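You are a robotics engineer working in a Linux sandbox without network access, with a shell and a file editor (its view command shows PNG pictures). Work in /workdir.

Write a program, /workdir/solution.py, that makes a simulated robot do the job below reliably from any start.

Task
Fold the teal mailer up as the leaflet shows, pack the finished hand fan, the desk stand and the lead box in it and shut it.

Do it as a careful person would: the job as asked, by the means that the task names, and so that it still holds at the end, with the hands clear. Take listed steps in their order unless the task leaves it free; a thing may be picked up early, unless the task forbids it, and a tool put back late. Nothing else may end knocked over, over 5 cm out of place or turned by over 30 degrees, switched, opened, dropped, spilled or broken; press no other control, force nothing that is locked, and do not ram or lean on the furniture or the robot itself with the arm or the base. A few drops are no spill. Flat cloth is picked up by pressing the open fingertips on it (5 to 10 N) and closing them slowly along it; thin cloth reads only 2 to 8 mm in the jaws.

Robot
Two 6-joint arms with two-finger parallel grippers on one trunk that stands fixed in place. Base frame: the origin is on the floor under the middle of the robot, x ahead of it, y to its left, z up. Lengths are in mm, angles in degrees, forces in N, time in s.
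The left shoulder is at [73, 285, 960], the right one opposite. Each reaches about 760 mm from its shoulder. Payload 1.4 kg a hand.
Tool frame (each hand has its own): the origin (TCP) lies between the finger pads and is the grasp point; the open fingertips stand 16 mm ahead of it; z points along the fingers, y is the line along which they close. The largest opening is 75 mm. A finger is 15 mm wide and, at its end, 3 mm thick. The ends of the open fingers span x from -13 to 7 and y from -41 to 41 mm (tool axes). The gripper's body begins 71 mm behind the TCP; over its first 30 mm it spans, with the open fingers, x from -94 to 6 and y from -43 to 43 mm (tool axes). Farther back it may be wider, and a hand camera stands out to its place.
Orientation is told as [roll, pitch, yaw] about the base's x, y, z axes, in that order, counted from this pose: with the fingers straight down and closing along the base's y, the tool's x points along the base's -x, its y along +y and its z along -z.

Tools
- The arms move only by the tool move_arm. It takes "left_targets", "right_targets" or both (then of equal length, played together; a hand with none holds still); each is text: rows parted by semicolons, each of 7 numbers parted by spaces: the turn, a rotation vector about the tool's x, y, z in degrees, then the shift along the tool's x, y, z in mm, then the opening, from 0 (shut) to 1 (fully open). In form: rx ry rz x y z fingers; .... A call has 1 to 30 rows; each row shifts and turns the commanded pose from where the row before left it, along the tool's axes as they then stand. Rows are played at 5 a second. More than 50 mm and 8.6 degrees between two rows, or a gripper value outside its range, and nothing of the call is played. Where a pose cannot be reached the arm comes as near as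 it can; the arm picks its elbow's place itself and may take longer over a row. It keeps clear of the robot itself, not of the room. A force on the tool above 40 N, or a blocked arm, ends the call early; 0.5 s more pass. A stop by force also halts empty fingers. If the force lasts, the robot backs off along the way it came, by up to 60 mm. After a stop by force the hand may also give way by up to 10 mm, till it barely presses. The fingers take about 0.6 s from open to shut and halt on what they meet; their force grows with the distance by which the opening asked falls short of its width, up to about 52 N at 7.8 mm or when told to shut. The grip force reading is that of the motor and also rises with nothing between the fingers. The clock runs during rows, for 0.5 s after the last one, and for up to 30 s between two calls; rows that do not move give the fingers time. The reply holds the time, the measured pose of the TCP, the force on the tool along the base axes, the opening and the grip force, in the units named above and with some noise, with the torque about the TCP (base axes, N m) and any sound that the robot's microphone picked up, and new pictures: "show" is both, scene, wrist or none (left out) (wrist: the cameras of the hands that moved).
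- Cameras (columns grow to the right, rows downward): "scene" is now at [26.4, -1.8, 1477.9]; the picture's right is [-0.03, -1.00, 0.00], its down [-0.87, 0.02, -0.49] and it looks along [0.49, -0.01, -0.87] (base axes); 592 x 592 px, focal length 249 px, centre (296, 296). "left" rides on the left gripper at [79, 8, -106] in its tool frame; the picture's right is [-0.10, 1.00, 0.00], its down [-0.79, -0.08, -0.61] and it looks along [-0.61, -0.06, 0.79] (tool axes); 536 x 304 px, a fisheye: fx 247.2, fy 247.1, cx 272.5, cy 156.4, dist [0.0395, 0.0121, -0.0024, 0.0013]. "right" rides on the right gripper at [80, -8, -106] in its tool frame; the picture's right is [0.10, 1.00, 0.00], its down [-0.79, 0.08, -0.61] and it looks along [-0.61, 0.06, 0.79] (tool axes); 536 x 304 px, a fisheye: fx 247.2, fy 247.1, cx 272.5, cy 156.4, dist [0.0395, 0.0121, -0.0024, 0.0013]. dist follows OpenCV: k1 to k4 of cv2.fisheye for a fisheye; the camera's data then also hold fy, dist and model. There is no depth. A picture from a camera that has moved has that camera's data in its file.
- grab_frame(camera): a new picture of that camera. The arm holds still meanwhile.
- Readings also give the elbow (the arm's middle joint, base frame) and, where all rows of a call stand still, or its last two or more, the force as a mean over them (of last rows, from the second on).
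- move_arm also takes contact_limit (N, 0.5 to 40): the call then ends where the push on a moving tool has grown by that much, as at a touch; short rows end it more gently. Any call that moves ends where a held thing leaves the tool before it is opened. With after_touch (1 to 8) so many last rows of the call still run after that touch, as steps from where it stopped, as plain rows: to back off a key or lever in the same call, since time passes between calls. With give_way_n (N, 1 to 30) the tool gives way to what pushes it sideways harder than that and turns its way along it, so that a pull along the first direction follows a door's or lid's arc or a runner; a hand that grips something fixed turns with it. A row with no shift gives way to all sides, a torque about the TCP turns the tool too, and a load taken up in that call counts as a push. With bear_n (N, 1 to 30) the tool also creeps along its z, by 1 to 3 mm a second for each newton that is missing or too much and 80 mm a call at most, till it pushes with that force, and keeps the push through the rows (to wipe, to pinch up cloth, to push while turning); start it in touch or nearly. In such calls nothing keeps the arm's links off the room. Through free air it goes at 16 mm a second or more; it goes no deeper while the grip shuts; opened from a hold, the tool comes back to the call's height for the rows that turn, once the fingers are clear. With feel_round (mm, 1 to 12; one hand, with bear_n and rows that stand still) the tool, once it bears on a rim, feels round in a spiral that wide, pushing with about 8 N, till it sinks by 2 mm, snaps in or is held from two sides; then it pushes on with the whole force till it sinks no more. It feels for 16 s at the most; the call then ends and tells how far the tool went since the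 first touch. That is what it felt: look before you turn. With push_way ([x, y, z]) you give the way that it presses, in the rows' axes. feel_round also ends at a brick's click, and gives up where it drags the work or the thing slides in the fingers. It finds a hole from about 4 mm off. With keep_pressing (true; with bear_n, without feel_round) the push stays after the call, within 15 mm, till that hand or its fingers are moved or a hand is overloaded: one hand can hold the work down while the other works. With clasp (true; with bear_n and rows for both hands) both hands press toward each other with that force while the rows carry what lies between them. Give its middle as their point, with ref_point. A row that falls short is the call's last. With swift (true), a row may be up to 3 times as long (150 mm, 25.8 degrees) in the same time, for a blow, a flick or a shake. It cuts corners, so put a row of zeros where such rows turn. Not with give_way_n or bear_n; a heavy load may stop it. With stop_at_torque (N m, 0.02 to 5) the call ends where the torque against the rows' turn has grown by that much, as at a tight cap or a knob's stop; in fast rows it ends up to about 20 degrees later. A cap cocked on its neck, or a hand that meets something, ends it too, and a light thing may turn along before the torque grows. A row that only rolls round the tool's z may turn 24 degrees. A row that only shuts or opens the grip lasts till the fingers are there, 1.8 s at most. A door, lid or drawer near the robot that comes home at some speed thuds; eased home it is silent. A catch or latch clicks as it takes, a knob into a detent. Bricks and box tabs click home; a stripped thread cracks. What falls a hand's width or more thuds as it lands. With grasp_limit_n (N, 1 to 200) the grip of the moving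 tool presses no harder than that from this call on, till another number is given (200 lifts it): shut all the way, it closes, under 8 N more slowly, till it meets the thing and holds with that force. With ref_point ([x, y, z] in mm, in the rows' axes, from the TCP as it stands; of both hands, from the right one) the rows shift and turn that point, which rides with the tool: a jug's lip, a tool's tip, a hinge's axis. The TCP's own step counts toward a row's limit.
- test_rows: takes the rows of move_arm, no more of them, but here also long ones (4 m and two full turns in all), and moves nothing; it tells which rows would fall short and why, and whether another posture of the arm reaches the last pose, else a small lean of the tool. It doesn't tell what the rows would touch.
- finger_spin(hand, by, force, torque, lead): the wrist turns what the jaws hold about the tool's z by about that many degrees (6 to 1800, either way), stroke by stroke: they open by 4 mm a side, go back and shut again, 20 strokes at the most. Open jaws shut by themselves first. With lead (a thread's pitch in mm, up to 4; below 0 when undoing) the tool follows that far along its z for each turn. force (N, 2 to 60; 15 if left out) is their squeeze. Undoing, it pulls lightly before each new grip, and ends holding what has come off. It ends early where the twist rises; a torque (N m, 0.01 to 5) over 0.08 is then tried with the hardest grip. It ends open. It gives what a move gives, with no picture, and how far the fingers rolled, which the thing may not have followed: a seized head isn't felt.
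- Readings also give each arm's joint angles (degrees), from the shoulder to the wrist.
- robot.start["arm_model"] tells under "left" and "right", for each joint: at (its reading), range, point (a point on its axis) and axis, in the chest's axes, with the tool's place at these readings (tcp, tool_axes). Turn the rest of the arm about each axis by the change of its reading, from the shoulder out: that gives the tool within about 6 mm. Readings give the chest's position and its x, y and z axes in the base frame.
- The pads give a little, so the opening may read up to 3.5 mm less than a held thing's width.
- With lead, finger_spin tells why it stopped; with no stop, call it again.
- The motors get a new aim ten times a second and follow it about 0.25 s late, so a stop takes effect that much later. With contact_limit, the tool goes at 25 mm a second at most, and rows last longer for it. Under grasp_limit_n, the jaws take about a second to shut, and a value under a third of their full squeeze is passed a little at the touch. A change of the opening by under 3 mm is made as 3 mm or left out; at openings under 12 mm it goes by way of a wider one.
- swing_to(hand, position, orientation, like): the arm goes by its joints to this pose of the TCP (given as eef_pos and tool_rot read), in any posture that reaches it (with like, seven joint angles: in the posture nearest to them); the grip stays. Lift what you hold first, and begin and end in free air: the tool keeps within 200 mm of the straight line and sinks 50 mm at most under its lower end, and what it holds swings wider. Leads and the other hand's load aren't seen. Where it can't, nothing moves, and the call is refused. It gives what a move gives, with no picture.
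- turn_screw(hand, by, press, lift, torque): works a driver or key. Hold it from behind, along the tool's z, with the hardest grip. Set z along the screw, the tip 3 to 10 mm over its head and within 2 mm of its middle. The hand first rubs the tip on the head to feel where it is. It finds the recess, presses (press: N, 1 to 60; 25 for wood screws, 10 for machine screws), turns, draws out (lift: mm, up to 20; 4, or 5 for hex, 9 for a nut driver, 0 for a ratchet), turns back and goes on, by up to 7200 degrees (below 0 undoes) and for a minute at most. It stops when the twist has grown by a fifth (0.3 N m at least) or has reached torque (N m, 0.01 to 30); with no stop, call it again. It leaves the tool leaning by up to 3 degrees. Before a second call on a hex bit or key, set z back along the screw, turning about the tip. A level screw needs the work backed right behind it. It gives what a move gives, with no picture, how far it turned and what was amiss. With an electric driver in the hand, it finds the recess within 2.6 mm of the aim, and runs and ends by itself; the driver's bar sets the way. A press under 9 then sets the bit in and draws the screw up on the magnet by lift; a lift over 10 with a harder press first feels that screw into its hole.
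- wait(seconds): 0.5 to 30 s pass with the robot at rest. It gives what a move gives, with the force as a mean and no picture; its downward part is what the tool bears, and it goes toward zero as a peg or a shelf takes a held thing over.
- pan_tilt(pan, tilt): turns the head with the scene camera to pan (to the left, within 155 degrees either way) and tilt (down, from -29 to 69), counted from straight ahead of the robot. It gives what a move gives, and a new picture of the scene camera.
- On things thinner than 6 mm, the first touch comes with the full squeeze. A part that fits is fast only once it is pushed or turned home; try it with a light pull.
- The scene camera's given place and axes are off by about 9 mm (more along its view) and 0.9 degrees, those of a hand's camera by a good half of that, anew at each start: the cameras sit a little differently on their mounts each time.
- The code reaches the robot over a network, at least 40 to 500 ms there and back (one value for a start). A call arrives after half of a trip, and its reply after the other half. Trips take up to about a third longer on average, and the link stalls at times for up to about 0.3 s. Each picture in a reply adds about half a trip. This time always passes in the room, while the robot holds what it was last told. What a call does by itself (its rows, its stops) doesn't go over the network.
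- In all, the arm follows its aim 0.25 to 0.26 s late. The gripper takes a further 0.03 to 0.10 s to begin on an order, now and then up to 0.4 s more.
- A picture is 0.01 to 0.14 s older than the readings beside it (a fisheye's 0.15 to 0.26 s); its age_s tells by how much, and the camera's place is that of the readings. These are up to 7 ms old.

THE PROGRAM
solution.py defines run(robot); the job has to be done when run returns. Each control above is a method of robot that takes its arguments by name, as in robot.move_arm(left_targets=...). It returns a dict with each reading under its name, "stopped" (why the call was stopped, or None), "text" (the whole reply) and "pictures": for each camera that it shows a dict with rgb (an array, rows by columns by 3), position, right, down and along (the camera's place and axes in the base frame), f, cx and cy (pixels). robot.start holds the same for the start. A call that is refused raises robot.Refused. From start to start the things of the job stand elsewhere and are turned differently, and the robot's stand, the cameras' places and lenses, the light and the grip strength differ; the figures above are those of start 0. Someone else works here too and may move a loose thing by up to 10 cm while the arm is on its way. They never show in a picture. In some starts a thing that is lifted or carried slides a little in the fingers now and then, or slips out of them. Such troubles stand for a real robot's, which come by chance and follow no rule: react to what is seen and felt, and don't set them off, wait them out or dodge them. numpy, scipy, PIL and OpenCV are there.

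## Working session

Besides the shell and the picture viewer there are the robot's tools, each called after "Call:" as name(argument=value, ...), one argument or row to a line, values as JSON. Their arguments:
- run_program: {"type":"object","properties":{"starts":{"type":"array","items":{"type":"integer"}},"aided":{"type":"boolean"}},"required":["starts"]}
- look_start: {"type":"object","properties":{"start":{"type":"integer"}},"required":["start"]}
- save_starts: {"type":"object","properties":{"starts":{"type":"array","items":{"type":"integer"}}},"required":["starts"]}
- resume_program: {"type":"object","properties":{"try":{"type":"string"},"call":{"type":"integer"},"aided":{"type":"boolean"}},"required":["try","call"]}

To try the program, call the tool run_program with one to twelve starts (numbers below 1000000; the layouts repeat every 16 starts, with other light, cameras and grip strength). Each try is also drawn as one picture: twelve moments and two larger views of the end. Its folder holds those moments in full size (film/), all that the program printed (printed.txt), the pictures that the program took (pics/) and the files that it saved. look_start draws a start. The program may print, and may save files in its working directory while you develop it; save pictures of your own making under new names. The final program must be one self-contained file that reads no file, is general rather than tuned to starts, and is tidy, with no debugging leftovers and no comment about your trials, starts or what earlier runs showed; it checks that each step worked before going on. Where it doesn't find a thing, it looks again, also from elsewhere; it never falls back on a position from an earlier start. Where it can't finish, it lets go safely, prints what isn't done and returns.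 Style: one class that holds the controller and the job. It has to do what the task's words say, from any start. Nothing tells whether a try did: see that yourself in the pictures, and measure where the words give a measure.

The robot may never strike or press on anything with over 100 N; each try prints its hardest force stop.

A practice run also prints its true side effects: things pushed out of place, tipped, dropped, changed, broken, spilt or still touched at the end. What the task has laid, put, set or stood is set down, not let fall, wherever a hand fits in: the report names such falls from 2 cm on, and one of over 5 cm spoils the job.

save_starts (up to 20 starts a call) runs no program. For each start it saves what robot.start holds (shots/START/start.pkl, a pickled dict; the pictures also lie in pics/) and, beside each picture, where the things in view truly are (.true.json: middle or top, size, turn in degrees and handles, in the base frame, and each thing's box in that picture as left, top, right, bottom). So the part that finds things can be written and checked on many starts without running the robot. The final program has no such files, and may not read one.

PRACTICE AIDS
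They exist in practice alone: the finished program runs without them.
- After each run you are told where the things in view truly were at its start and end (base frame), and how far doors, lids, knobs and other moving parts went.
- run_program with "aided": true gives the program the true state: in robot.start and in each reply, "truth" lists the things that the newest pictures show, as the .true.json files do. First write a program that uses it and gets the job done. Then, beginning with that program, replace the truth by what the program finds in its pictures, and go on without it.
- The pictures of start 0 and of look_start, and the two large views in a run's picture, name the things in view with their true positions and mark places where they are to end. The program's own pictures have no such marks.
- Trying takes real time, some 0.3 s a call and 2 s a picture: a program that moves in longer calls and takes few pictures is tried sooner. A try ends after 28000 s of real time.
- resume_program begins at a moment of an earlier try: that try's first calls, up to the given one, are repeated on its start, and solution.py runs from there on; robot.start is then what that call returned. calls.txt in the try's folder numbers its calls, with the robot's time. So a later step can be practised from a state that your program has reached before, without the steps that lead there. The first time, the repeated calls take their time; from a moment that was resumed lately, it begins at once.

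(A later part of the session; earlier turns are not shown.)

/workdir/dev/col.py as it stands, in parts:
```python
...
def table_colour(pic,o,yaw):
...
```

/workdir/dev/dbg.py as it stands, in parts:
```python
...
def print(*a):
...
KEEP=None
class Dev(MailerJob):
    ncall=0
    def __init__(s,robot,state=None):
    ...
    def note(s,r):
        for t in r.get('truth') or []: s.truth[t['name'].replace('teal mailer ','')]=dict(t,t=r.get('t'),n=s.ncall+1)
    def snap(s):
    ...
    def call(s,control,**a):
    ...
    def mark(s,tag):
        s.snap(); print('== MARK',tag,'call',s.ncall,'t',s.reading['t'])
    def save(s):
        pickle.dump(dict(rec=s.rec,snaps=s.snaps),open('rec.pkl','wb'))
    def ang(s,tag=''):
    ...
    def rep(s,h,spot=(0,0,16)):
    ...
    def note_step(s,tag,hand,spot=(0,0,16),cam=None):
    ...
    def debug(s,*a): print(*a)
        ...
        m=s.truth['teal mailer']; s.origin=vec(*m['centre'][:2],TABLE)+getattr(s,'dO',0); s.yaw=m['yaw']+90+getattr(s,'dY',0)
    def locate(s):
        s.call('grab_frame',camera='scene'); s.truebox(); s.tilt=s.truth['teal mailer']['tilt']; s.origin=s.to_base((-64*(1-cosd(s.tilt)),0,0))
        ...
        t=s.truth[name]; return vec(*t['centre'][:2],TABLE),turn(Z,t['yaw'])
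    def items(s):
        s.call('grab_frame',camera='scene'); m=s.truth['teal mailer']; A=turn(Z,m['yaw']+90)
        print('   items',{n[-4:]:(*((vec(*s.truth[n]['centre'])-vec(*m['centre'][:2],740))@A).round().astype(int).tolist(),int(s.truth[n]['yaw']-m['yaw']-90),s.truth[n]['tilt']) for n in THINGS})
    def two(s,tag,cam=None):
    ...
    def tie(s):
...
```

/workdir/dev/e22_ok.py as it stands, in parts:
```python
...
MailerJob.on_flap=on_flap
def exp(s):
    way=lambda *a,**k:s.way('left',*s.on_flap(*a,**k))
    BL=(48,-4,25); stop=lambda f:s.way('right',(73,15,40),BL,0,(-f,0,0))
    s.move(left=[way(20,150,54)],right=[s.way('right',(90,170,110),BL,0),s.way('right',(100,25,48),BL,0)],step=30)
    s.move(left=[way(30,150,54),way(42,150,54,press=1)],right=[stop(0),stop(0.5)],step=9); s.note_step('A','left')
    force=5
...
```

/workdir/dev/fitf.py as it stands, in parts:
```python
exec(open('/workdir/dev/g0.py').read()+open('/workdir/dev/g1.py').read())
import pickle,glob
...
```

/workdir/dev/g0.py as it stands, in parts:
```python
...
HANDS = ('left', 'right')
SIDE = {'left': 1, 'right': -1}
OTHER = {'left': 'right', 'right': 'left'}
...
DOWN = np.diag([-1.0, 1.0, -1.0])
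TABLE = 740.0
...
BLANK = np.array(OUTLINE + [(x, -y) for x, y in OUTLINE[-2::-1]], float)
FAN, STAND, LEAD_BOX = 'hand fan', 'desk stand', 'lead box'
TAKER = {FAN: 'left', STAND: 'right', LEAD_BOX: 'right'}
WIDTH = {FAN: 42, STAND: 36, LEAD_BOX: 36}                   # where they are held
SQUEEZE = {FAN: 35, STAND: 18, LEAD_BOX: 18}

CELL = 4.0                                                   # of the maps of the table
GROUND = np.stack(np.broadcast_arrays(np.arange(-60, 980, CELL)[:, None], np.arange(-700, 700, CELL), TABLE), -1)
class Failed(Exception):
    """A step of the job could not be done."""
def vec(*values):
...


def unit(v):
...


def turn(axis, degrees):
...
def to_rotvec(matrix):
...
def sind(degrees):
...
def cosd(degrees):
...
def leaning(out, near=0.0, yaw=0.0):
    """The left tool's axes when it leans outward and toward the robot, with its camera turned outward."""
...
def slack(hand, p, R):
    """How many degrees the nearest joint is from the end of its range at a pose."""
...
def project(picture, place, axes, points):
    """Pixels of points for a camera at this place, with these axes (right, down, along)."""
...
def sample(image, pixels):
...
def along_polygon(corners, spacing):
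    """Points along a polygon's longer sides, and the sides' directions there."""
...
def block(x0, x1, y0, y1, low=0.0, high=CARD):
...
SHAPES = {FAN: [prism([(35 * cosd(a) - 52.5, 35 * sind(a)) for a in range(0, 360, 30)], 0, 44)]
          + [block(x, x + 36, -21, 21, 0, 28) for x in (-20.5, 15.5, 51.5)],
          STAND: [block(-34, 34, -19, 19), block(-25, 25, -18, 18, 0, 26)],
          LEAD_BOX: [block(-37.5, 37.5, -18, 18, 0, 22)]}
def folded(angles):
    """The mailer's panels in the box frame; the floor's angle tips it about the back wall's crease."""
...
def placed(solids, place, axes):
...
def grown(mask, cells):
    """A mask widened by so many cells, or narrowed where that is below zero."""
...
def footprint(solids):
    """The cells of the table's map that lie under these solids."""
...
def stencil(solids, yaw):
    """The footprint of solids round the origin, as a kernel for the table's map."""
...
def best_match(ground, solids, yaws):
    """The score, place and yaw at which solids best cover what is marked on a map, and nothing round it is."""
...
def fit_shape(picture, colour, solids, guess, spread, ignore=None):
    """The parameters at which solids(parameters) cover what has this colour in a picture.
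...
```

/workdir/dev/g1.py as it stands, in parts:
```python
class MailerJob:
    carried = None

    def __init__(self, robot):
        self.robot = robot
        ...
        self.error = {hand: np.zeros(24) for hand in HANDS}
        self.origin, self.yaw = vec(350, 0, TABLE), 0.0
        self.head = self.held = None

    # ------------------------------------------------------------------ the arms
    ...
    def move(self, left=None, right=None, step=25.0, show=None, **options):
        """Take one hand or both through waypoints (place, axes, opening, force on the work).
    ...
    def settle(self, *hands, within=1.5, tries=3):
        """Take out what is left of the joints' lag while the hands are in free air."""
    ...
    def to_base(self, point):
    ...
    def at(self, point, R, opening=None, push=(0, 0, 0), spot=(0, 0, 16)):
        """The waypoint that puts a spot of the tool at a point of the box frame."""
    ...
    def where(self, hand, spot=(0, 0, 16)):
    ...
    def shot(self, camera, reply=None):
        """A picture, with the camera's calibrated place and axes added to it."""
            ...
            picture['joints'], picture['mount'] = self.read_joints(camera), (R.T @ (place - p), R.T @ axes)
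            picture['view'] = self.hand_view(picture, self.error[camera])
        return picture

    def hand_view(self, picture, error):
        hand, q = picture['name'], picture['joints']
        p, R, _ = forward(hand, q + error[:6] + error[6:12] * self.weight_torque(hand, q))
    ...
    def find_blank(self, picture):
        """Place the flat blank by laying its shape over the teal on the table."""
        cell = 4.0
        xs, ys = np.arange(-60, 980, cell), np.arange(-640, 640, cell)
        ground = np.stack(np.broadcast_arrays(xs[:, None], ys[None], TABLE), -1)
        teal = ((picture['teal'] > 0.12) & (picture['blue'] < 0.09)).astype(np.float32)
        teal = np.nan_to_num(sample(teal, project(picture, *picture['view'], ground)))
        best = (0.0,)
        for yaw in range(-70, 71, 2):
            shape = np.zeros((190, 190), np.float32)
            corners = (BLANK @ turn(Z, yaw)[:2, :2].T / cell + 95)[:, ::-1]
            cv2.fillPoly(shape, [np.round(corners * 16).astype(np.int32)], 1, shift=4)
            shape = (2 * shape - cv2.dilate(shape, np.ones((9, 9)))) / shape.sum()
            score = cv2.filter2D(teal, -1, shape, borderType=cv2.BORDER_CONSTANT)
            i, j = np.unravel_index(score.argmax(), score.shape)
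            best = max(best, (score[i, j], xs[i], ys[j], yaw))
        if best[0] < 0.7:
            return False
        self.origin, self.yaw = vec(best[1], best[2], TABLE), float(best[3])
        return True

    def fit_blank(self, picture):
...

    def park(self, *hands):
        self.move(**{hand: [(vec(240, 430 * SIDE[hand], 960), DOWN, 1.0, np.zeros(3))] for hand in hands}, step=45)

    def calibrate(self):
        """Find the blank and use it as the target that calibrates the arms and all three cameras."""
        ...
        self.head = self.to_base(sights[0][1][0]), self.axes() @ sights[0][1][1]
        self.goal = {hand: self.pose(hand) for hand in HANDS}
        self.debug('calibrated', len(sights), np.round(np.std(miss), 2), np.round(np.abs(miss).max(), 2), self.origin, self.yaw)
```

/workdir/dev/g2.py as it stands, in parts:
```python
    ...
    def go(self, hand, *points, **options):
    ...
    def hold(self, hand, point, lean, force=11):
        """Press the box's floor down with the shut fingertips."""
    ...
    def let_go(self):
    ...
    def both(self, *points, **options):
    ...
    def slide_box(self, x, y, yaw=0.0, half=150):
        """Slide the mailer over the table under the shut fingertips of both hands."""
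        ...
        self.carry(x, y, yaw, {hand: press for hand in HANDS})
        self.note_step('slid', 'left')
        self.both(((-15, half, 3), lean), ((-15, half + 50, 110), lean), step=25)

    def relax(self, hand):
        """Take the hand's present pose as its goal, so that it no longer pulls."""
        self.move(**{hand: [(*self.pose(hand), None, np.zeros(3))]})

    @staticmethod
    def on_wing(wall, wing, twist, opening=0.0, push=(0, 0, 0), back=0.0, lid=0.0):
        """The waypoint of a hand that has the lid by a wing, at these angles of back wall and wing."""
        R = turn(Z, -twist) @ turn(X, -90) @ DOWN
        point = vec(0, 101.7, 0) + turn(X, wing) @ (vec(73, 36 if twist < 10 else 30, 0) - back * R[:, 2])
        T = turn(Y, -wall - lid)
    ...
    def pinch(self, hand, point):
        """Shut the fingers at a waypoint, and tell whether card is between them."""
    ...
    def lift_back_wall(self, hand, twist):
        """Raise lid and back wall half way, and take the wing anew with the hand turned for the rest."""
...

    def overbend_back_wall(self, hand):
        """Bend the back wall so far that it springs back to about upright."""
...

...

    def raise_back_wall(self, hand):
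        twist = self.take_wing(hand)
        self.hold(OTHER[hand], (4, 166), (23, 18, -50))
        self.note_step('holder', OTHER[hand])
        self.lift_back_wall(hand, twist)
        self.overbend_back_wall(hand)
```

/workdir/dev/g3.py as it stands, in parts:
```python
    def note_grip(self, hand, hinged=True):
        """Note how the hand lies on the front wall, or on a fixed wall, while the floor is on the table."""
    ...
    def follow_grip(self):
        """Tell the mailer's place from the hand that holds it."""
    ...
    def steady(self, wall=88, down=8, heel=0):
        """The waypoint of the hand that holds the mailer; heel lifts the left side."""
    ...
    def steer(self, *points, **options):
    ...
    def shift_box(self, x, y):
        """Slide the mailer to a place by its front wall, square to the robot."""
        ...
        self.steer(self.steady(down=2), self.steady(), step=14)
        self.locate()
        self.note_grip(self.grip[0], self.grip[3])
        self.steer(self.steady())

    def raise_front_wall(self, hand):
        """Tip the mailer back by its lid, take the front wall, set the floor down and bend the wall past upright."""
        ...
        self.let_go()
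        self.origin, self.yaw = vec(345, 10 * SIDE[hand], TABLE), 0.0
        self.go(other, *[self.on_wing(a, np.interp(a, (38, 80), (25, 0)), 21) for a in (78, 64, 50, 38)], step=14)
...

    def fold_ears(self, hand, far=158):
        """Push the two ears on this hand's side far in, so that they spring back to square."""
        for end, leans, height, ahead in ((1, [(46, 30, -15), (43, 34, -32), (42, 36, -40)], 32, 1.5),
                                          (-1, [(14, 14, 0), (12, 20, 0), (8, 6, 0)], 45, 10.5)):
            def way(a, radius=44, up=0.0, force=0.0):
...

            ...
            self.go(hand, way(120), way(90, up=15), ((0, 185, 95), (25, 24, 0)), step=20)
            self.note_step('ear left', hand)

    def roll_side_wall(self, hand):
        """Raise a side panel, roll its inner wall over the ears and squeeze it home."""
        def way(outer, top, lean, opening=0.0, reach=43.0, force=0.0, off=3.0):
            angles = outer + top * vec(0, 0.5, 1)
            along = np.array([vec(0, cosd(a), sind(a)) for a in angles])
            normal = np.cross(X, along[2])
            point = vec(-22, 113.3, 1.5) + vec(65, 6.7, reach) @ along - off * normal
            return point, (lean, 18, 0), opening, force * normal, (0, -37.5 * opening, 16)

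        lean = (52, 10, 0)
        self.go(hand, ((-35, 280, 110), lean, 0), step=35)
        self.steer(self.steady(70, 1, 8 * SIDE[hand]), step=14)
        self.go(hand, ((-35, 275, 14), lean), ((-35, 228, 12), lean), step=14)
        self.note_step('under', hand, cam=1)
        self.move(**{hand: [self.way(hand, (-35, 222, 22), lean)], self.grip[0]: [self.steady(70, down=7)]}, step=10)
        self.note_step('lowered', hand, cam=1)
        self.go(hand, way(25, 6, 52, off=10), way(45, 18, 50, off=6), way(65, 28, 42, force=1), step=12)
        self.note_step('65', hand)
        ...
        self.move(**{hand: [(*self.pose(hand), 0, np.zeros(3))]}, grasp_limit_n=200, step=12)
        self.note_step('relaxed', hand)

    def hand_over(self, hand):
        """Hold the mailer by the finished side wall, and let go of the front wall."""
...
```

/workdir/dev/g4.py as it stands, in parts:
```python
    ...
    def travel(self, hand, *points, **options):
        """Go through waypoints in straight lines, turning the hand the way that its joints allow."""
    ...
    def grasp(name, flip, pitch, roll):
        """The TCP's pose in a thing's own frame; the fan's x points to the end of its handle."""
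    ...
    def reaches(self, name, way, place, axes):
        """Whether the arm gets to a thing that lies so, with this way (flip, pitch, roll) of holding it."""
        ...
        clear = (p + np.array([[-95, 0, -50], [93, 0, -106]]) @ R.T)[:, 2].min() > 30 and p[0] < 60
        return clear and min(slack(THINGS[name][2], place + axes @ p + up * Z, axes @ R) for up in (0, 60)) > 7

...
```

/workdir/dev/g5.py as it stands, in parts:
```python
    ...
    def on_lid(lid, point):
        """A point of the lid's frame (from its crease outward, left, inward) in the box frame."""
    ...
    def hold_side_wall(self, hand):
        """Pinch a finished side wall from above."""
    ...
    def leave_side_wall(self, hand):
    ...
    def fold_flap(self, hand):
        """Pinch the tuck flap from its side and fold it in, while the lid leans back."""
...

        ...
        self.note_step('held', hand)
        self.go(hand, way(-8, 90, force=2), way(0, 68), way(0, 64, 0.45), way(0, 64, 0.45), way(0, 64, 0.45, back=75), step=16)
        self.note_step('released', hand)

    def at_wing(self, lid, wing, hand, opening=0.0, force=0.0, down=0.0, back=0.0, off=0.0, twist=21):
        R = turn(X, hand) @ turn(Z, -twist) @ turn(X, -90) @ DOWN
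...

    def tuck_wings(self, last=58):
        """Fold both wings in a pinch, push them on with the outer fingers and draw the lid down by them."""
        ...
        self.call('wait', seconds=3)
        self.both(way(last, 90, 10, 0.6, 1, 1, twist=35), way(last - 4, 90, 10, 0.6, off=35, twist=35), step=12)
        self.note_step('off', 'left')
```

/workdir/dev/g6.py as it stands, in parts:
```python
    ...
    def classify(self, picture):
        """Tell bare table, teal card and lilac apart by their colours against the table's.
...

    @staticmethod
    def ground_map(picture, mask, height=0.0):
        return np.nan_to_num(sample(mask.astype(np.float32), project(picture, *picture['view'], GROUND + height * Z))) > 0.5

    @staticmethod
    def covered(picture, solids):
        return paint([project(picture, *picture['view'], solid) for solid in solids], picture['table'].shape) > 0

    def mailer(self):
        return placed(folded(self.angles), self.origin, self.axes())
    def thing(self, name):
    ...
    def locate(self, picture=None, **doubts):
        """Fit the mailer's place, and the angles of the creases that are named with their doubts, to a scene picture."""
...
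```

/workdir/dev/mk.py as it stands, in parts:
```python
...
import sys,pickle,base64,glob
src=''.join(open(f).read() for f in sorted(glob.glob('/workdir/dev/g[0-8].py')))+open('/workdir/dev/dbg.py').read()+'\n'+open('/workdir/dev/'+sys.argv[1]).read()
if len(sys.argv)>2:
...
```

```bash
cd /workdir; cp -r dev dev_bak_073
python3 - <<'E'
import re
p='dev/g1.py'; s=open(p).read()
s=s.replace('''class MailerJob:
    carried = None

''','''class MailerJob:
''')
s=s.replace('''        self.origin, self.yaw = vec(350, 0, TABLE), 0.0
        self.head = self.held = None
''','''        self.origin, self.yaw, self.angles = vec(350, 0, TABLE), 0.0, {}
        self.places, self.packed, self.table_colour = {}, [], {}
        self.head = self.other_teal = self.free = self.work = self.far = None
        self.held = self.grip = self.carried = None
''')
s=s.replace('''            picture['view'] = self.hand_view(picture, self.error[camera])
        return picture
''','''            picture['view'] = self.hand_view(picture, self.error[camera])
        if camera in self.table_colour:
            self.classify(picture)
        return picture
''')
s=s.replace('''        cell = 4.0
        xs, ys = np.arange(-60, 980, cell), np.arange(-640, 640, cell)
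        ground = np.stack(np.broadcast_arrays(xs[:, None], ys[None], TABLE), -1)
        teal = ((picture['teal'] > 0.12) & (picture['blue'] < 0.09)).astype(np.float32)
        teal = np.nan_to_num(sample(teal, project(picture, *picture['view'], ground)))
        best = (0.0,)
        for yaw in range(-70, 71, 2):
            shape = np.zeros((190, 190), np.float32)
            corners = (BLANK @ turn(Z, yaw)[:2, :2].T / cell + 95)[:, ::-1]
            cv2.fillPoly(shape, [np.round(corners * 16).astype(np.int32)], 1, shift=4)
            shape = (2 * shape - cv2.dilate(shape, np.ones((9, 9)))) / shape.sum()
            score = cv2.filter2D(teal, -1, shape, borderType=cv2.BORDER_CONSTANT)
            i, j = np.unravel_index(score.argmax(), score.shape)
            best = max(best, (score[i, j], xs[i], ys[j], yaw))
        if best[0] < 0.7:
            return False
        self.origin, self.yaw = vec(best[1], best[2], TABLE), float(best[3])
        return True
''','''        teal = self.ground_map(picture, (picture['teal'] > 0.12) & (picture['blue'] < 0.09))
        score, self.origin, self.yaw = best_match(teal, folded({}), range(-70, 71, 2))
        return score > 0.7
''')
s=s.replace('''        self.goal = {hand: self.pose(hand) for hand in HANDS}
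        self.debug(''','''        self.goal = {hand: self.pose(hand) for hand in HANDS}
        for camera in ('scene', *HANDS):
            self.table_colour[camera] = np.median(np.vstack([self.round_blank(*s) for s in sights if s[0]['name'] == camera]), 0)
        self.debug(''')
s=s.replace('''    def park(self, *hands):''','''    @staticmethod
    def round_blank(picture, fit):
        """The colours of the table just outside the flat blank."""
        points, ways = along_polygon(np.c_[BLANK, np.zeros(len(BLANK))], 10)
        pixels = project(picture, *fit[:2], points + 22 * np.cross(Z, ways))
        found = np.nan_to_num([sample(layer.astype(float), pixels) for layer in np.moveaxis(picture['rgb'], -1, 0)]).T
        return found[(found[:, 0] > 1.05 * found[:, 2]) & (found[:, 0] > 70)]

    def park(self, *hands):''')
open(p,'w').write(s)

p='dev/g6.py'; s=open(p).read()
s+='''
    def survey(self):
        """Map the free part of the table, choose where to fold, and find the three things."""
        picture = self.shot('scene')
        blank = grown(self.covered(picture, self.mailer()), 3)
        self.other_teal = grown((picture['card'][0] > 0.3) & ~blank, 2) & ~blank
        bare = self.ground_map(picture, picture['table'] | blank | grown(picture['lilac'][0] > 0.5, 3))
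        _, parts = cv2.connectedComponents(grown(grown(grown(bare, 2), -6), 4).astype(np.uint8))
        row, column = ((self.origin - GROUND[0, 0])[:2] / CELL).astype(int)
        self.free = parts == parts[row, column]
        xs, ys = GROUND[:, 0, 0], GROUND[0, :, 1]
        taken = self.free[np.abs(xs - self.origin[0] - 80) < 100].mean(0) < 0.8
        y = np.clip(ys[taken & (ys < self.origin[1])].max(initial=-700) + 400, -20, 100)
        taken = self.free[:, np.abs(ys - y) < 110].mean(1) < 0.8
        self.far = xs[taken & (xs > self.origin[0])].min(initial=1000)
        self.work = vec(385, y, TABLE)
        self.debug('survey', self.work, self.far)
        for name in SHAPES:
            if not self.spot(name, picture, self.free):
                self.search(name)
        if self.brightness(picture, STAND) > self.brightness(picture, LEAD_BOX):
            self.places[STAND], self.places[LEAD_BOX] = self.places[LEAD_BOX], self.places[STAND]
            for name in (STAND, LEAD_BOX):
                self.refit(name, picture)

    def brightness(self, picture, name):
        return picture['bright'][self.covered(picture, self.thing(name))].mean()

    def others(self, name):
        return [solid for other in self.places if other != name for solid in self.thing(other)]

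    def refit(self, name, picture, guess=None):
        """Fit a thing's place to a picture; tells whether it is there."""
        def pose(x):
            return vec(*x[:2], TABLE), turn(Z, x[2])

        place, axes = guess or self.places[name]
        ignore = grown(self.covered(picture, self.others(name)), 2 if picture['name'] == 'scene' else 8)
        x, shown, belied = fit_shape(picture, 'lilac', lambda x: placed(SHAPES[name], *pose(x)),
                                     np.r_[place[:2], to_rotvec(axes)[2]], vec(12, 12, 15), ignore)
        self.spotted(name, picture, x, shown, belied)
        if shown < 0.3 or belied > 0.4:
            return False
        self.places[name] = pose(x)
        return True

    def spot(self, name, picture, region):
        """Look for a thing anywhere in a region of the table."""
        lilac = (picture['lilac'][0] > 0.5) & ~grown(self.covered(picture, self.others(name)), 3)
        score, place, yaw = best_match(self.ground_map(picture, lilac, 18) & region, SHAPES[name], range(-180, 180, 10))
        return score > 0.3 and self.refit(name, picture, (place, turn(Z, yaw)))

    def search(self, name):
        """Look for a thing with the arms out of the view, and then with the hands' cameras."""
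        self.rise(*HANDS)
        self.park(*HANDS)
        region = grown(self.free, 12)
        if self.spot(name, self.shot('scene'), region):
            return
        for hand in (TAKER[name], OTHER[TAKER[name]]):
            for x, y in ((330, 400), (330, 200)):
                self.move(**{hand: [(vec(x, y * SIDE[hand], 1010), DOWN), ()]}, step=45)
                if self.spot(name, self.shot(hand), region):
                    return
            self.park(hand)
        raise Failed(f'the {name} was not found')

    def rise(self, *hands):
        """Take hands straight up, out of what stands on the table."""
        self.move(**{hand: [(np.maximum(p, (-999, -999, TABLE + 170)), R, None, np.zeros(3))]
                     for hand in hands for p, R in [self.goal[hand]]}, step=35)
'''
open(p,'w').write(s)

p='dev/g4.py'; s=open(p).read()
s=s[:s.index("        return clear and min(slack")]+'''        return clear and min(slack(TAKER[name], place + axes @ p + up * Z, axes @ R) for up in (0, 60)) > 7

    def packing_grasp(self, name, place, axes):
        """The way to hold a thing that lies so for laying it in the box; None where the arm cannot."""
        pitch = 0 if name == FAN else -20
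        return next((way for way in ((0, pitch, 0), (1, pitch, 0)) if self.reaches(name, way, place, axes)), None)

    def take(self, name, way):
        """Pick a thing up; where that fails, its place is known anew."""
        def poses():
            (place, axes), (p, R) = self.places[name], self.grasp(name, *way)
            return [(place + axes @ (p - back * R[:, 2] + up * Z), axes @ R) for back, up in ((70, 20), (30, 0), (0, 0))]

        hand, opening = TAKER[name], (WIDTH[name] + 28) / 75
        hover = poses()[0]
        self.travel(hand, (*hover, 1.0, np.zeros(3)), hover)
        if not self.refit(name, self.shot(hand)):
            self.search(name)
            return False
        above, near, (p, R) = poses()
        if np.linalg.norm(above[0] - hover[0]) > 20 or np.linalg.norm(to_rotvec(R @ hover[1].T)) > 20:
            return False
        self.move(**{hand: [(*near, opening), (p, R)]}, step=14)
        self.settle(hand)
        self.move(**{hand: [(p, R, 0)] * 5}, grasp_limit_n=SQUEEZE[name])
        self.note_step('shut', hand, cam=1)
        if self.holds(name):
            self.carried = name, *way
            if self.bear(name, (p + LIFT * Z, R), step=12):
                return True
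        self.carried = None
        self.move(**{hand: [(p, R, opening)] * 3 + [above]}, step=20)
        self.search(name)
        return False

    def holds(self, name):
        return -6 < self.reading[TAKER[name] + '_opening'] - WIDTH[name] < 8

    def bear(self, name, *points, **options):
        """Carry a thing through waypoints; tells whether it is still in the hand."""
        reply = self.travel(TAKER[name], *points, **options)
        return self.holds(name) and 'left the tool' not in (reply['stopped'] or '')

    def in_the_way(self):
        """The map of what the mailer and the hands will sweep while it is slid into place and folded."""
        swept = placed([block(-400, 85, -430, 430), block(0, 330, -255, 255)], self.work, np.eye(3))
        if len(self.angles) > 8:
            return grown(footprint(self.mailer()), 22)
        for t in np.linspace(0, 1, 7):
            swept += placed(folded({}), self.origin + t * (self.flat_place() - self.origin), turn(Z, self.yaw * (1 - t)))
        return footprint(swept) | grown(footprint(swept[2:]), 4)

    def flat_place(self):
        """Where the blank has room while its lid still lies on the table."""
        return np.minimum(self.work, (self.far - 326, 999, TABLE))

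    def parking(self, name):
        """A way to hold a thing, and a pose out of the way to which that takes it and from which it can be packed."""
        taken = self.in_the_way() | ~grown(self.free, -2) | grown(footprint(self.others(name)), 8)
        best = self.work + (150, SIDE[TAKER[name]] * 320, 0)
        spots = []
        for yaw in range(-180, 180, 15):
            room = cv2.filter2D(taken.astype(np.float32), -1, grown(stencil(SHAPES[name], yaw), 3).astype(np.float32)) < 0.5
            far = np.where(room, np.linalg.norm(GROUND - best, axis=-1), np.inf)
            place = GROUND.reshape(-1, 3)[far.argmin()]
            if room.any() and self.packing_grasp(name, place, turn(Z, yaw)):
                spots.append((far.min() + 25 * abs(sind(yaw)) + 40 * self.packing_grasp(name, place, turn(Z, yaw))[0] * (name == FAN), yaw, place))
        spots = [(place, turn(Z, yaw)) for _, yaw, place in sorted(spots, key=lambda spot: spot[0])]
        ways = sorted(itertools.product((0, 1), range(-50, 51, 10), range(-20, 21, 5)),
                      key=lambda way: 12 * way[0] * (name == FAN) + abs(way[1] + 5) + 1.5 * abs(way[2]))
        return next(((way, spot) for way in ways if self.reaches(name, way, *self.places[name])
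                     for spot in spots if self.reaches(name, way, *spot)), None)

    def set_aside(self, name):
        """Move a thing out of the way, turned so that it is easy to take from there; tells whether there was room."""
        plan = self.parking(name)
        if plan is None:
            return False
        hand, (way, (place, axes)) = TAKER[name], plan
        self.debug('aside', name, way, self.places[name][0], place, round(to_rotvec(axes)[2]))
        if not self.take(name, way):
            return True
        p, R = self.grasp(name, *way)
        p, R = place + axes @ p, axes @ R
        arrived = self.bear(name, (p + LIFT * Z, R), step=28)
        arrived = arrived and self.bear(name, (p + 12 * Z, R), step=12) and self.bear(name, (p - Z, R, 0, -1.5 * Z), step=5)
        self.carried, self.places[name] = None, (place, axes)
        if arrived:
            self.move(**{hand: [(p, R, (WIDTH[name] + 28) / 75, np.zeros(3))] * 3 + [(p - 70 * R[:, 2] + 20 * Z, R, 1), ()]}, step=20)
        if not (arrived and self.refit(name, self.shot(hand))):
            self.search(name)
        self.note_step('aside', hand)
        return True

    def clear_room(self):
        """Set aside the things that lie where the mailer is to be folded."""
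        for _ in range(12):
            way = self.in_the_way()
            names = [name for name in SHAPES if (footprint(self.thing(name)) & way).sum() > 3]
            if not names:
                return
            if not any(self.set_aside(name) for name in names):
                break
        raise Failed('there is no room to fold the mailer')

    def carrying(self, point, axes, opening=0.0, push=(0, 0, 0)):
        """The waypoint that has the carried thing at this pose of the box frame."""
        p, R = self.grasp(*self.carried)
        return self.at(point + axes @ p, axes @ R, opening, push, (0, 0, 0))

    def lay_small(self, name, y):
        """Lay a small thing along the back wall; the hand leans to keep clear of the lid."""
        hand, way = TAKER[name], self.carrying
        level = turn(Z, 90 + 180 * self.carried[1])
        tilted = turn(Y, -28) @ level
        if not self.bear(name, way(vec(-10, -270, 45), level), way(vec(-15, -190, 90), turn(Y, -15) @ level),
                         way(vec(-10, y, 90), tilted), way(vec(14, y, 60), tilted)):
            return False
        self.settle(hand)
        self.note_step('over', hand, cam=1)
        self.items()
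        self.bear(name, way(vec(39, y, 26), tilted), step=12)
        self.bear(name, way(vec(41, y, 12), tilted, push=-1.5 * Z), step=5)
        self.note_step('down', hand, cam=1)
        opening = (WIDTH[name] + 9) / 75
        away = [way(vec(x, y, z), tilted, opening) for x, z in ((41, 13), (41, 13), (41, 13), (30, 40), (-5, 100))]
        self.carried = None
        self.move(**{hand: away}, step=16)
        self.places[name] = self.to_base((41, y, 0)), self.axes() @ level
        return True

    def lay_fan(self):
        """Lay the fan along the front wall."""
        hand, way = TAKER[FAN], self.carrying
        level = turn(Z, -90 + 180 * self.carried[1])
        if not self.bear(FAN, way(vec(-12, 310, 45), level), way(vec(-12, 240, 92), level), way(vec(-10, 0, 90), level)):
            return False
        self.settle(hand)
        self.note_step('over', hand, cam=1)
        self.items()
        self.bear(FAN, way(vec(-10, 0, 48), level), way(vec(-17, 0, 40), level), way(vec(-17, 0, 16), level), step=10)
        self.bear(FAN, way(vec(-17, 0, 3), level, push=-2 * Z), step=5)
        self.note_step('down', hand, cam=1)
        away = [way(vec(x, 0, z), level, 0.6) for x, z in ((-17, 4), (-17, 4), (-17, 4), (-15, 40), (-15, 100))]
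        self.carried = None
        self.move(**{hand: away}, step=16)
        self.places[FAN] = self.to_base((-17, 0, 0)), self.axes() @ level
        return True

    def pack(self, name, y=0):
        """Take a thing and lay it in the box."""
        for _ in range(8):
            way = self.packing_grasp(name, *self.places[name])
            if way is None:
                if not self.set_aside(name):
                    break
            elif self.take(name, way):
                self.locate()
                if self.lay_fan() if name == FAN else self.lay_small(name, y):
                    self.note_step('away', TAKER[name], cam=1)
                    self.go(TAKER[name], ((-20, 280, 130), (0, 10, 70)), step=35)
                    self.items()
                    self.packed.append(name)
                    return
                self.carried = None
                self.search(name)
        raise Failed(f'the {name} could not be packed')
'''
open(p,'w').write(s)

p='dev/g0.py'; s=open(p).read()
s=s.replace("SQUEEZE = {FAN: 35, STAND: 18, LEAD_BOX: 18}\n","SQUEEZE = {FAN: 35, STAND: 18, LEAD_BOX: 18}\nLIFT = 34                                                    # how high they are carried over the table\n")
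open(p,'w').write(s)

p='dev/g5.py'; s=open(p).read()
s=s[:s.index("    def tuck_wings")]+'''    def fold_wings(self):
        """Fold both wings in a pinch, and push them on past square with the outer fingers."""
        way = self.at_wing
        self.both(((0, 270, 170), (45, 10, 20), 0.7), way(1, 2, 2, 0.7, back=50, off=25), step=35)
        self.both(way(1, 2, 2, 0.7, off=25), step=14)
        self.both(*[way(1, 2, 2)] * 3, grasp_limit_n=200)
        self.two('wings')
        self.both(*[way(lid, a, a, down=1.5) for lid, a in ((1, 20), (2, 40), (3, 55), (4, 68))], step=14)
        self.both(*[way(5 + 8 * t, 70 + 28 * t, 68 - 30 * t, 0.1 + 0.5 * t, 3 + 4 * t, 1.5) for t in np.linspace(0, 0.5, 5)], step=10)
        self.call('wait', seconds=3)
        self.two('held')
        self.both(way(2, 60, 45, 0.6, off=10), way(2, 45, 35, 0.6, off=25, back=45), step=14)
        self.both(((10, 250, 200), (45, 10, 30), 0.7), step=30)
        self.angles.update(left_wing=57, right_wing=57)
        self.locate(left_wing=12, right_wing=12, lid=6)

    def astride(self, lid, wing, width=55, force=0.0, press=0.0, out=0.0, lean=15):
        """The waypoint of a hand that has one finger on a wing and the other on the back of the lid."""
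        R = turn(X, -lean) @ turn(Z, -45) @ np.column_stack([X, Z, -Y])
        point = vec(88, 101.7 + out, 0) + turn(X, wing) @ vec(0, 33, -1.5)
        T = turn(Y, -90 - lid)
        return self.on_lid(lid, point), T @ R, width / 75, T @ vec(0, -force, press), (5, width / 2 + 1, 16)

    def tuck_wings(self):
        """Hold both wings in and draw the lid down till they are caught inside the side walls."""
        way = self.astride
        self.both(way(2, 65, out=45), step=30)
        self.both(way(2, 65, force=1), way(2, 80, force=3), way(2, 98, force=5, lean=18), step=8)
        self.two('in')
        self.both(way(8, 98, 42, 5, 1, lean=20), way(20, 98, 40, 5, 2, lean=22), step=8)
        self.two('20')
        self.both(way(32, 98, 40, 5, 2, lean=25), way(42, 98, 40, 5, 2.5, lean=25), step=8)
        self.two('42')
        self.both(way(56, 110, 40, 2, 2, lean=25), way(66, 110, 40, 2, 2.5, lean=25), step=8)
        self.call('wait', seconds=3)
        self.two('66')
        self.both(way(50, 100, 52, lean=25), way(42, 70, 55, out=35, lean=25), step=12)
        self.both(((-10, 230, 190), (20, 10, 80), 0.8), step=30)
        self.angles.update(left_wing=86, right_wing=86, lid=30)
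        self.origin = self.to_base((-20, 0, 0))
        self.locate(left_wing=8, right_wing=8, lid=10, flap=10)

    def on_flap(self, lid, along, width, force=0.0, press=0.0):
        """The waypoint of a hand that has one finger on the tuck flap and the other on the back of the lid."""
        push = turn(Y, -90 - lid) @ (-force * unit((along, 0, 18)) + press * Z)
        return self.way('left', self.on_lid(lid, vec(along, 0, 36)), leaning(5, lid - 45, 90), width / 75, push,
                        (0, -width / 2 - 1, 16))

    def tuck_flap(self):
        """Bend the flap in till it passes the front wall, while the other hand backs the box, and press the lid home."""
        def backstop(force):
            return self.way('right', (73, 15, 40), lean, 0, (-force, 0, 0))

        way, lean, force = self.on_flap, (48, -4, 25), 5
        behind = [self.way('right', point, lean, 0) for point in ((90, 170, 110), (100, 25, 48))]
        self.move(left=[way(20, 150, 54)], right=behind, step=30)
        self.move(left=[way(30, 150, 54), way(42, 150, 54, press=1)], right=[backstop(0), backstop(0.5)], step=9)
        self.note_step('A', 'left')
        self.move(left=[way(43, 130, 54, 2, 1), way(45, 107, 52, force, 1.5)], right=[backstop(1.5), backstop(2.5)], step=8)
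        for lid in (47, 50, 52, 54):
            x, _, z = self.where('left', (0, -27, 16)) - self.on_lid(0, (0, 0, 0))
            excess = math.hypot(x, z) - 113
            self.note_step(f'rho {excess:.0f} force {force:.1f}', 'left')
            if abs(excess) < 2 and lid > 50:
                break
            force = np.clip(force + 0.3 * excess, 2, 13)
            self.move(left=[way(lid, 107, 52, force, 1.5)], step=8)
        self.move(left=[way(62, 107, 52, force, 2)], step=8)
        self.note_step('62', 'left')
        self.move(left=[way(70, 107, 52, force, 2)], step=8)
        self.note_step('70', 'left', cam=1)
        self.move(left=[way(73, 120, 58, 1, 2), way(73, 130, 62, 0, 1)], right=[backstop(0)], step=8)
        self.move(left=[way(66, 137, 62), way(50, 140, 62)], step=12)
        self.move(left=[self.way('left', (-35, 200, 170), (15, 0, 30), 0)], right=behind[::-1], step=25)
        self.angles.update(lid=66, flap=100)
        self.locate(lid=15, flap=15)
        self.note_step('off', 'left')

    def press_lid(self):
        lean = (15, 0, 30)
        self.go('left', ((-30, 10, 140), lean, 0), step=25)
        self.go('left', ((-25, 0, 110), lean), ((-30, 0, 68), lean, 0, (0, 0, -3)), step=8)
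        self.note_step('pressed 3', 'left')
        self.go('left', ((-30, 0, 68), lean, 0, (0, 0, -9)), step=8)
        self.call('wait', seconds=5)
        self.note_step('pressed 9', 'left')
        self.go('left', ((-30, 0, 100), lean), ((-40, 200, 150), lean), step=20)
        self.angles.update(lid=90, flap=90)
'''
s=s.replace('''back=75), step=16)
        self.note_step('released', hand)
''','''back=75), step=16)
        self.angles.update(flap=67)
        self.note_step('released', hand)
''')
open(p,'w').write(s)

p='dev/g2.py'; s=open(p).read()
s=s.replace('''        self.note_step('slid', 'left')
        self.both(((-15, half, 3), lean), ((-15, half + 50, 110), lean), step=25)
''','''        self.both(((-15, half, 3), lean), ((-15, half + 50, 110), lean), step=25)
        self.locate()
        self.note_step('slid', 'left')

    def place_box(self, place):
        """Slide the mailer till it lies at a place, square to the robot."""
        for _ in range(3):
            if np.linalg.norm(self.origin - place) < 14 and abs(self.yaw) < 4:
                return
            self.slide_box(*place[:2])
''')
s=s.replace('''        self.hold(OTHER[hand], (4, 166), (23, 18, -50))
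        self.note_step('holder', OTHER[hand])
        self.lift_back_wall(hand, twist)
        self.overbend_back_wall(hand)
''','''        self.hold(OTHER[hand], (4, 166), (23, 18, -50))
        self.note_step('holder', OTHER[hand])
        self.lift_back_wall(hand, twist)
        if self.origin[0] < self.work[0] - 18:
            self.draw_out(hand)
        self.overbend_back_wall(hand)
        self.angles.update(back=90)
''')
s=s.replace('''    def overbend_back_wall(self, hand):''','''    def draw_out(self, hand):
        """Slide the mailer away from the robot, into the room that the raised lid has left."""
        def way(wall, opening=0.0, back=0.0):
            return self.on_wing(wall, np.interp(wall, (45, 65, 90), (30, 15, -3)), 21, opening, back=back)

        self.go(hand, *[way(a) for a in (54, 66, 78, 88)], step=12)
        self.call('wait', seconds=3)
        self.go(hand, way(70), way(50), way(48, 0.5), way(48, 0.5), way(48, 0.5, 60), step=16)
        self.let_go()
        self.angles.update({'back': 46, hand + '_wing': 22})
        self.locate(back=10, **{hand + '_wing': 10})
        self.note_step('half up', hand)
        self.place_box(self.work)
        self.hold(OTHER[hand], (4, 166), (23, 18, -50))
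        self.locate(back=6)
        wall = self.angles['back']
        self.go(hand, ((90, 260, 170), (45, 10, 20), 0.7), way(wall, 0.7, 55), step=35)
        self.go(hand, way(wall, 0.7), step=14)
        if not self.pinch(hand, way(wall)):
            raise Failed('the wing was missed')
        self.note_step('wing again', hand, cam=1)

    def overbend_back_wall(self, hand):''')
open(p,'w').write(s)

p='dev/g3.py'; s=open(p).read()
s=s.replace("self.origin, self.yaw = vec(345, 10 * SIDE[hand], TABLE), 0.0","self.origin, self.yaw = self.work + (-40, 10 * SIDE[hand], 0), 0.0")
s=s.replace('''        self.locate()
        tilt = self.tilt
''','''        self.angles.update({'floor': 45, 'back': 85, other + '_wing': 22})
        self.locate(floor=12, back=12)
        tilt = self.angles['floor']
''')
s=s.replace('''step=12)
        self.locate()
        self.note_grip(hand)
''','''step=12)
        self.angles.update({'floor': 0, 'front': 88, other + '_wing': 12})
        self.locate(back=6, **{other + '_wing': 10})
        self.note_grip(hand)
''')
s=s.replace("(8, 6, 0)], 45, 10.5)","(8, 6, 0)], 45, 15)")
s=s.replace('''            self.note_step('ear left', hand)
''','''            self.note_step('ear left', hand)
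        self.angles.update({hand + '_back_ear': 90, hand + '_front_ear': 90})

    def dress_back_wall(self, hand):
        """Set the back wall upright again where folding the ears has pushed it back."""
        way = self.on_wing
        self.steer(self.steady(70))
        self.follow_grip()
        self.go(hand, ((60, 260, 170), (45, 10, 20), 0.7), way(72, 6, 21, 0.7, back=55), step=35)
        self.go(hand, way(72, 6, 21, 0.7), step=14)
        self.pinch(hand, way(72, 6, 21))
        self.note_step('wing', hand)
        self.go(hand, *[way(a, -4, 21, push=2 * vec(-sind(a), 0, cosd(a))) for a in np.linspace(80, 100, 4)], step=12)
        self.call('wait', seconds=4)
        self.go(hand, *[way(a, -4, 21, 0.8) for a in (100, 100, 92, 84)], step=12)
        self.go(hand, way(84, -4, 21, 0.8, back=65), ((50, 230, 160), (55, 15, 10), 0.8), ((0, 280, 120), (52, 10, 0), 0), step=25)
        self.angles.update({'back': 86, hand + '_wing': 3})
        self.note_step('dressed', hand)
''')
s=s.replace('''        self.note_step('relaxed', hand)
''','''        self.angles.update({f'{hand}_{part}': 90 for part in ('outer', 'top', 'inner')})
        self.note_step('relaxed', hand)
''')
s=s.rstrip('\n')+'''

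    def press_side_walls(self):
        """Let go of both side walls and press on their tops, so that the tabs sit deep in their slots."""
        lean = (0, 18, 0)
        self.follow_grip()
        self.both(*[((-22, 110, 26), lean, 0.4)] * 2, ((-22, 110, 95), lean, 0.4), ((-12, 110, 92), lean, 0), step=20)
        self.both(((-10, 110, 76), lean), step=8)
        self.both(((-10, 110, 69), lean, 0, (0, 0, -6)), ((-10, 110, 69), lean, 0, (0, 0, -20)), step=4)
        self.note_step('pressed', 'right')
        self.both(((-10, 110, 69), lean), ((-20, 130, 120), lean, 1), step=15)
        self.both(((-20, 280, 130), (0, 10, 70)), step=35)
        self.angles.update(front=90, back=90)
        self.locate()
'''
open(p,'w').write(s)

open('dev/g7.py','w').write('''
    # ------------------------------------------------------------------ the job

    def prepare(self):
        self.calibrate()
        self.survey()
        self.mark('surveyed')
        self.clear_room()
        self.rise(*HANDS)
        self.park(*HANDS)
        self.locate()
        self.mark('cleared')
        self.place_box(self.flat_place())

    def fold_walls(self):
        self.raise_back_wall('left')
        self.mark('back wall')
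        self.raise_front_wall('right')
        self.shift_box(*self.work[:2] - (10, 0))

    def fold_sides(self):
        self.fold_ears('left')
        self.dress_back_wall('left')
        self.roll_side_wall('left')
        self.mark('left side')
        self.hand_over('left')
        self.fold_ears('right')
        self.roll_side_wall('right')
        self.press_side_walls()

    def pack_things(self):
        self.pack(STAND, 42)
        self.pack(LEAD_BOX, -42)
        self.pack(FAN)

    def shut(self):
        self.locate()
        self.hold_side_wall('right')
        self.shift_box(min(440, self.far - 215), min(self.work[1], 0))
        self.fold_flap('left')
        self.leave_side_wall('right')
        self.locate(flap=10)
        self.mark('flap')
        self.fold_wings()
        self.mark('wings')
        self.tuck_wings()
        self.mark('wings in')
        self.tuck_flap()
        self.press_lid()
        self.park(*HANDS)
''')

p='dev/dbg.py'; s=open(p).read()
a=s.index("    def locate(s):"); b=s.index("    def items(s):")
s=s[:a]+'''    def located(s,shown,belied,doubts):
        m=s.truth.get('teal mailer')
        if not m: return print('  locate',s.origin[:2],round(s.yaw,1),round(shown,2),round(belied,2),{k:round(s.angles[k]) for k in doubts})
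        yaw=m['yaw']+90; o=vec(*m['centre'][:2],TABLE)+turn(Z,yaw)@vec(-64*(1-cosd(m['tilt'])),0,0)
        def tr(k): return m['tilt'] if k=='floor' else s.truth.get({'front':'front wall','back':'back wall','flap':'tuck flap'}.get(k,k.replace('_wing',' lid wing').replace('_',' ')),{}).get('now',0)
        print(f'  locate[{s.ncall}] d=',(s.origin-o-getattr(s,'dO',0))[:2],round(s.yaw-yaw-getattr(s,'dY',0),1),'q',round(shown,2),round(belied,2),' '.join(f"{k}={tr(k):.0f}{s.angles[k]-tr(k):+.0f}" for k in doubts))
    def spotted(s,name,pic,x,shown,belied):
        t=s.truth.get(name)
        if not t: return print('  spot',name,pic['name'],x,round(shown,2),round(belied,2))
        per=360 if name==FAN else 180
        print(f'  spot[{s.ncall}]',name,pic['name'],x,'d=',x[:2]-t['centre'][:2]-getattr(s,'dO',vec(0,0))[:2],round((x[2]-t['yaw']+per/2)%per-per/2,1),'q',round(shown,2),round(belied,2))
    def survey(s):
        if s.truth: s.tie()
        super().survey()
'''+s[b:]
s=s.replace("t['name'].replace('teal mailer ','')","t['name'].replace('teal mailer ','').replace('finished ','')").replace("for n in THINGS})","for n in SHAPES if n in s.truth})")
s=s.replace("        s.snap()\n        m=s.truth['teal mailer']; short","        s.snap()\n        if not s.truth: return print(f\"[{s.ncall}] {tag}:\",s.rep(hand))\n        m=s.truth['teal mailer']; short")
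s=s.replace("    def items(s):\n","    def items(s):\n        if not s.truth: return\n").replace("s.call('grab_frame',camera='scene'); m=s.truth['teal mailer']; A=","m=s.truth['teal mailer']; A=")
s=s.replace("class Dev(MailerJob):\n    ncall=0","class Dev(MailerJob):\n    ncall=0; tough=1")
open(p,'w').write(s)
open('dev/all.py','w').write('''def exp(s):
    for stage in (s.prepare,s.fold_walls,s.fold_sides,s.pack_things,s.shut):
        stage(); s.mark(stage.__name__)
    s.call('wait',seconds=5); s.note_step('end','left'); s.items()
''')
open('dev/e30.py','w').write('''def exp(s):
    s.prepare(); s.mark('prepare')
''')
E
python3 dev/mk.py e30.py; sed -n 1,30p dev/sim.py | cut -c1-220
```

```text
import sys,glob,json,pickle
exec(''.join(open(f).read() for f in sorted(glob.glob('/workdir/dev/g[0-8].py'))))
from scipy.spatial import ConvexHull,cKDTree
np.set_printoptions(precision=1,suppress=True,linewidth=200)
def boxv(x,y,z): return np.array([[a,b,c] for a in x for b in y for c in z],float)
def cyl(a,b,r,n=12):
    a=vec(*a);b=vec(*b);d=unit(b-a);u=unit(np.cross(d,[.3,.5,.8]));v=np.cross(d,u)
    return np.array([e+r*(u*np.cos(t)+v*np.sin(t)) for e in(a,b) for t in np.arange(n)*2*np.pi/n])
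def frames(hand,q):
    s=SIDE[hand]
    pts=np.array([[60,0,960],[80,0,960],[80,0,1224],[325,0,1284],[399,0,1284],[399,0,1284]],float)+300*s*Y
    axes=np.array([-s*Z,Y,Y,Y,s*Z,-s*X]);T=from_rotvec(axes*(q-vec(0,0,90,0,90,0))[:,None]);R=np.eye(3);p=np.zeros(3);out=[]
    for i in range(6):
        p,R=R@(pts[i]-T[i]@pts[i])+p,R@T[i]; out.append((p+R@(300*s*Y),R))
    return out
def handparts(hand,g):
    o=37.5*g; P={}
    for sg,n in ((1,'f+'),(-1,'f-')):
        a=np.array([[7,0,16],[-7,0,16],[7,3,16],[-7,3,16],[8,0,-18],[8,12,-18],[-35,0,-22],[-35,11,-22],[10,0,-52],[10,24,-52],[-50,0,-52],[-50,24,-52]],float)
        b=np.array([[-35,0,-22],[-35,11,-22],[-58,0,-38],[-58,22,-38],[-95,0,-50],[-95,34,-50],[-95,0,-66],[-95,34,-66],[10,0,-52],[10,24,-52],[10,0,-62],[10,24,-62]],float)
        for v,m in ((a,n),(b,n+'root')): P[m]=(v+[0,o,0])*[1,sg,1]
    P['plate']=boxv((-94,6),(-43,43),(-85,-62)); P['block']=boxv((-94,-70),(-15,15),(-106,-85))
    P['motor']=cyl((-44,0,-85),(-44,0,-195),29)
    y=8*SIDE[hand]; P['rod']=boxv((-20,85),(y-5,y+5),(-125,-115))
    P['cam']=(boxv((-14,14),(-14,14),(-22,2))@turn(Y,-37.5).T)+[79,y,-106]
    return P
def parts(hand,p,R,g):
    P={k:v@R.T+p for k,v in handparts(hand,g).items()}
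    q=inverse(hand,p,R)
    if q is None: return P
```

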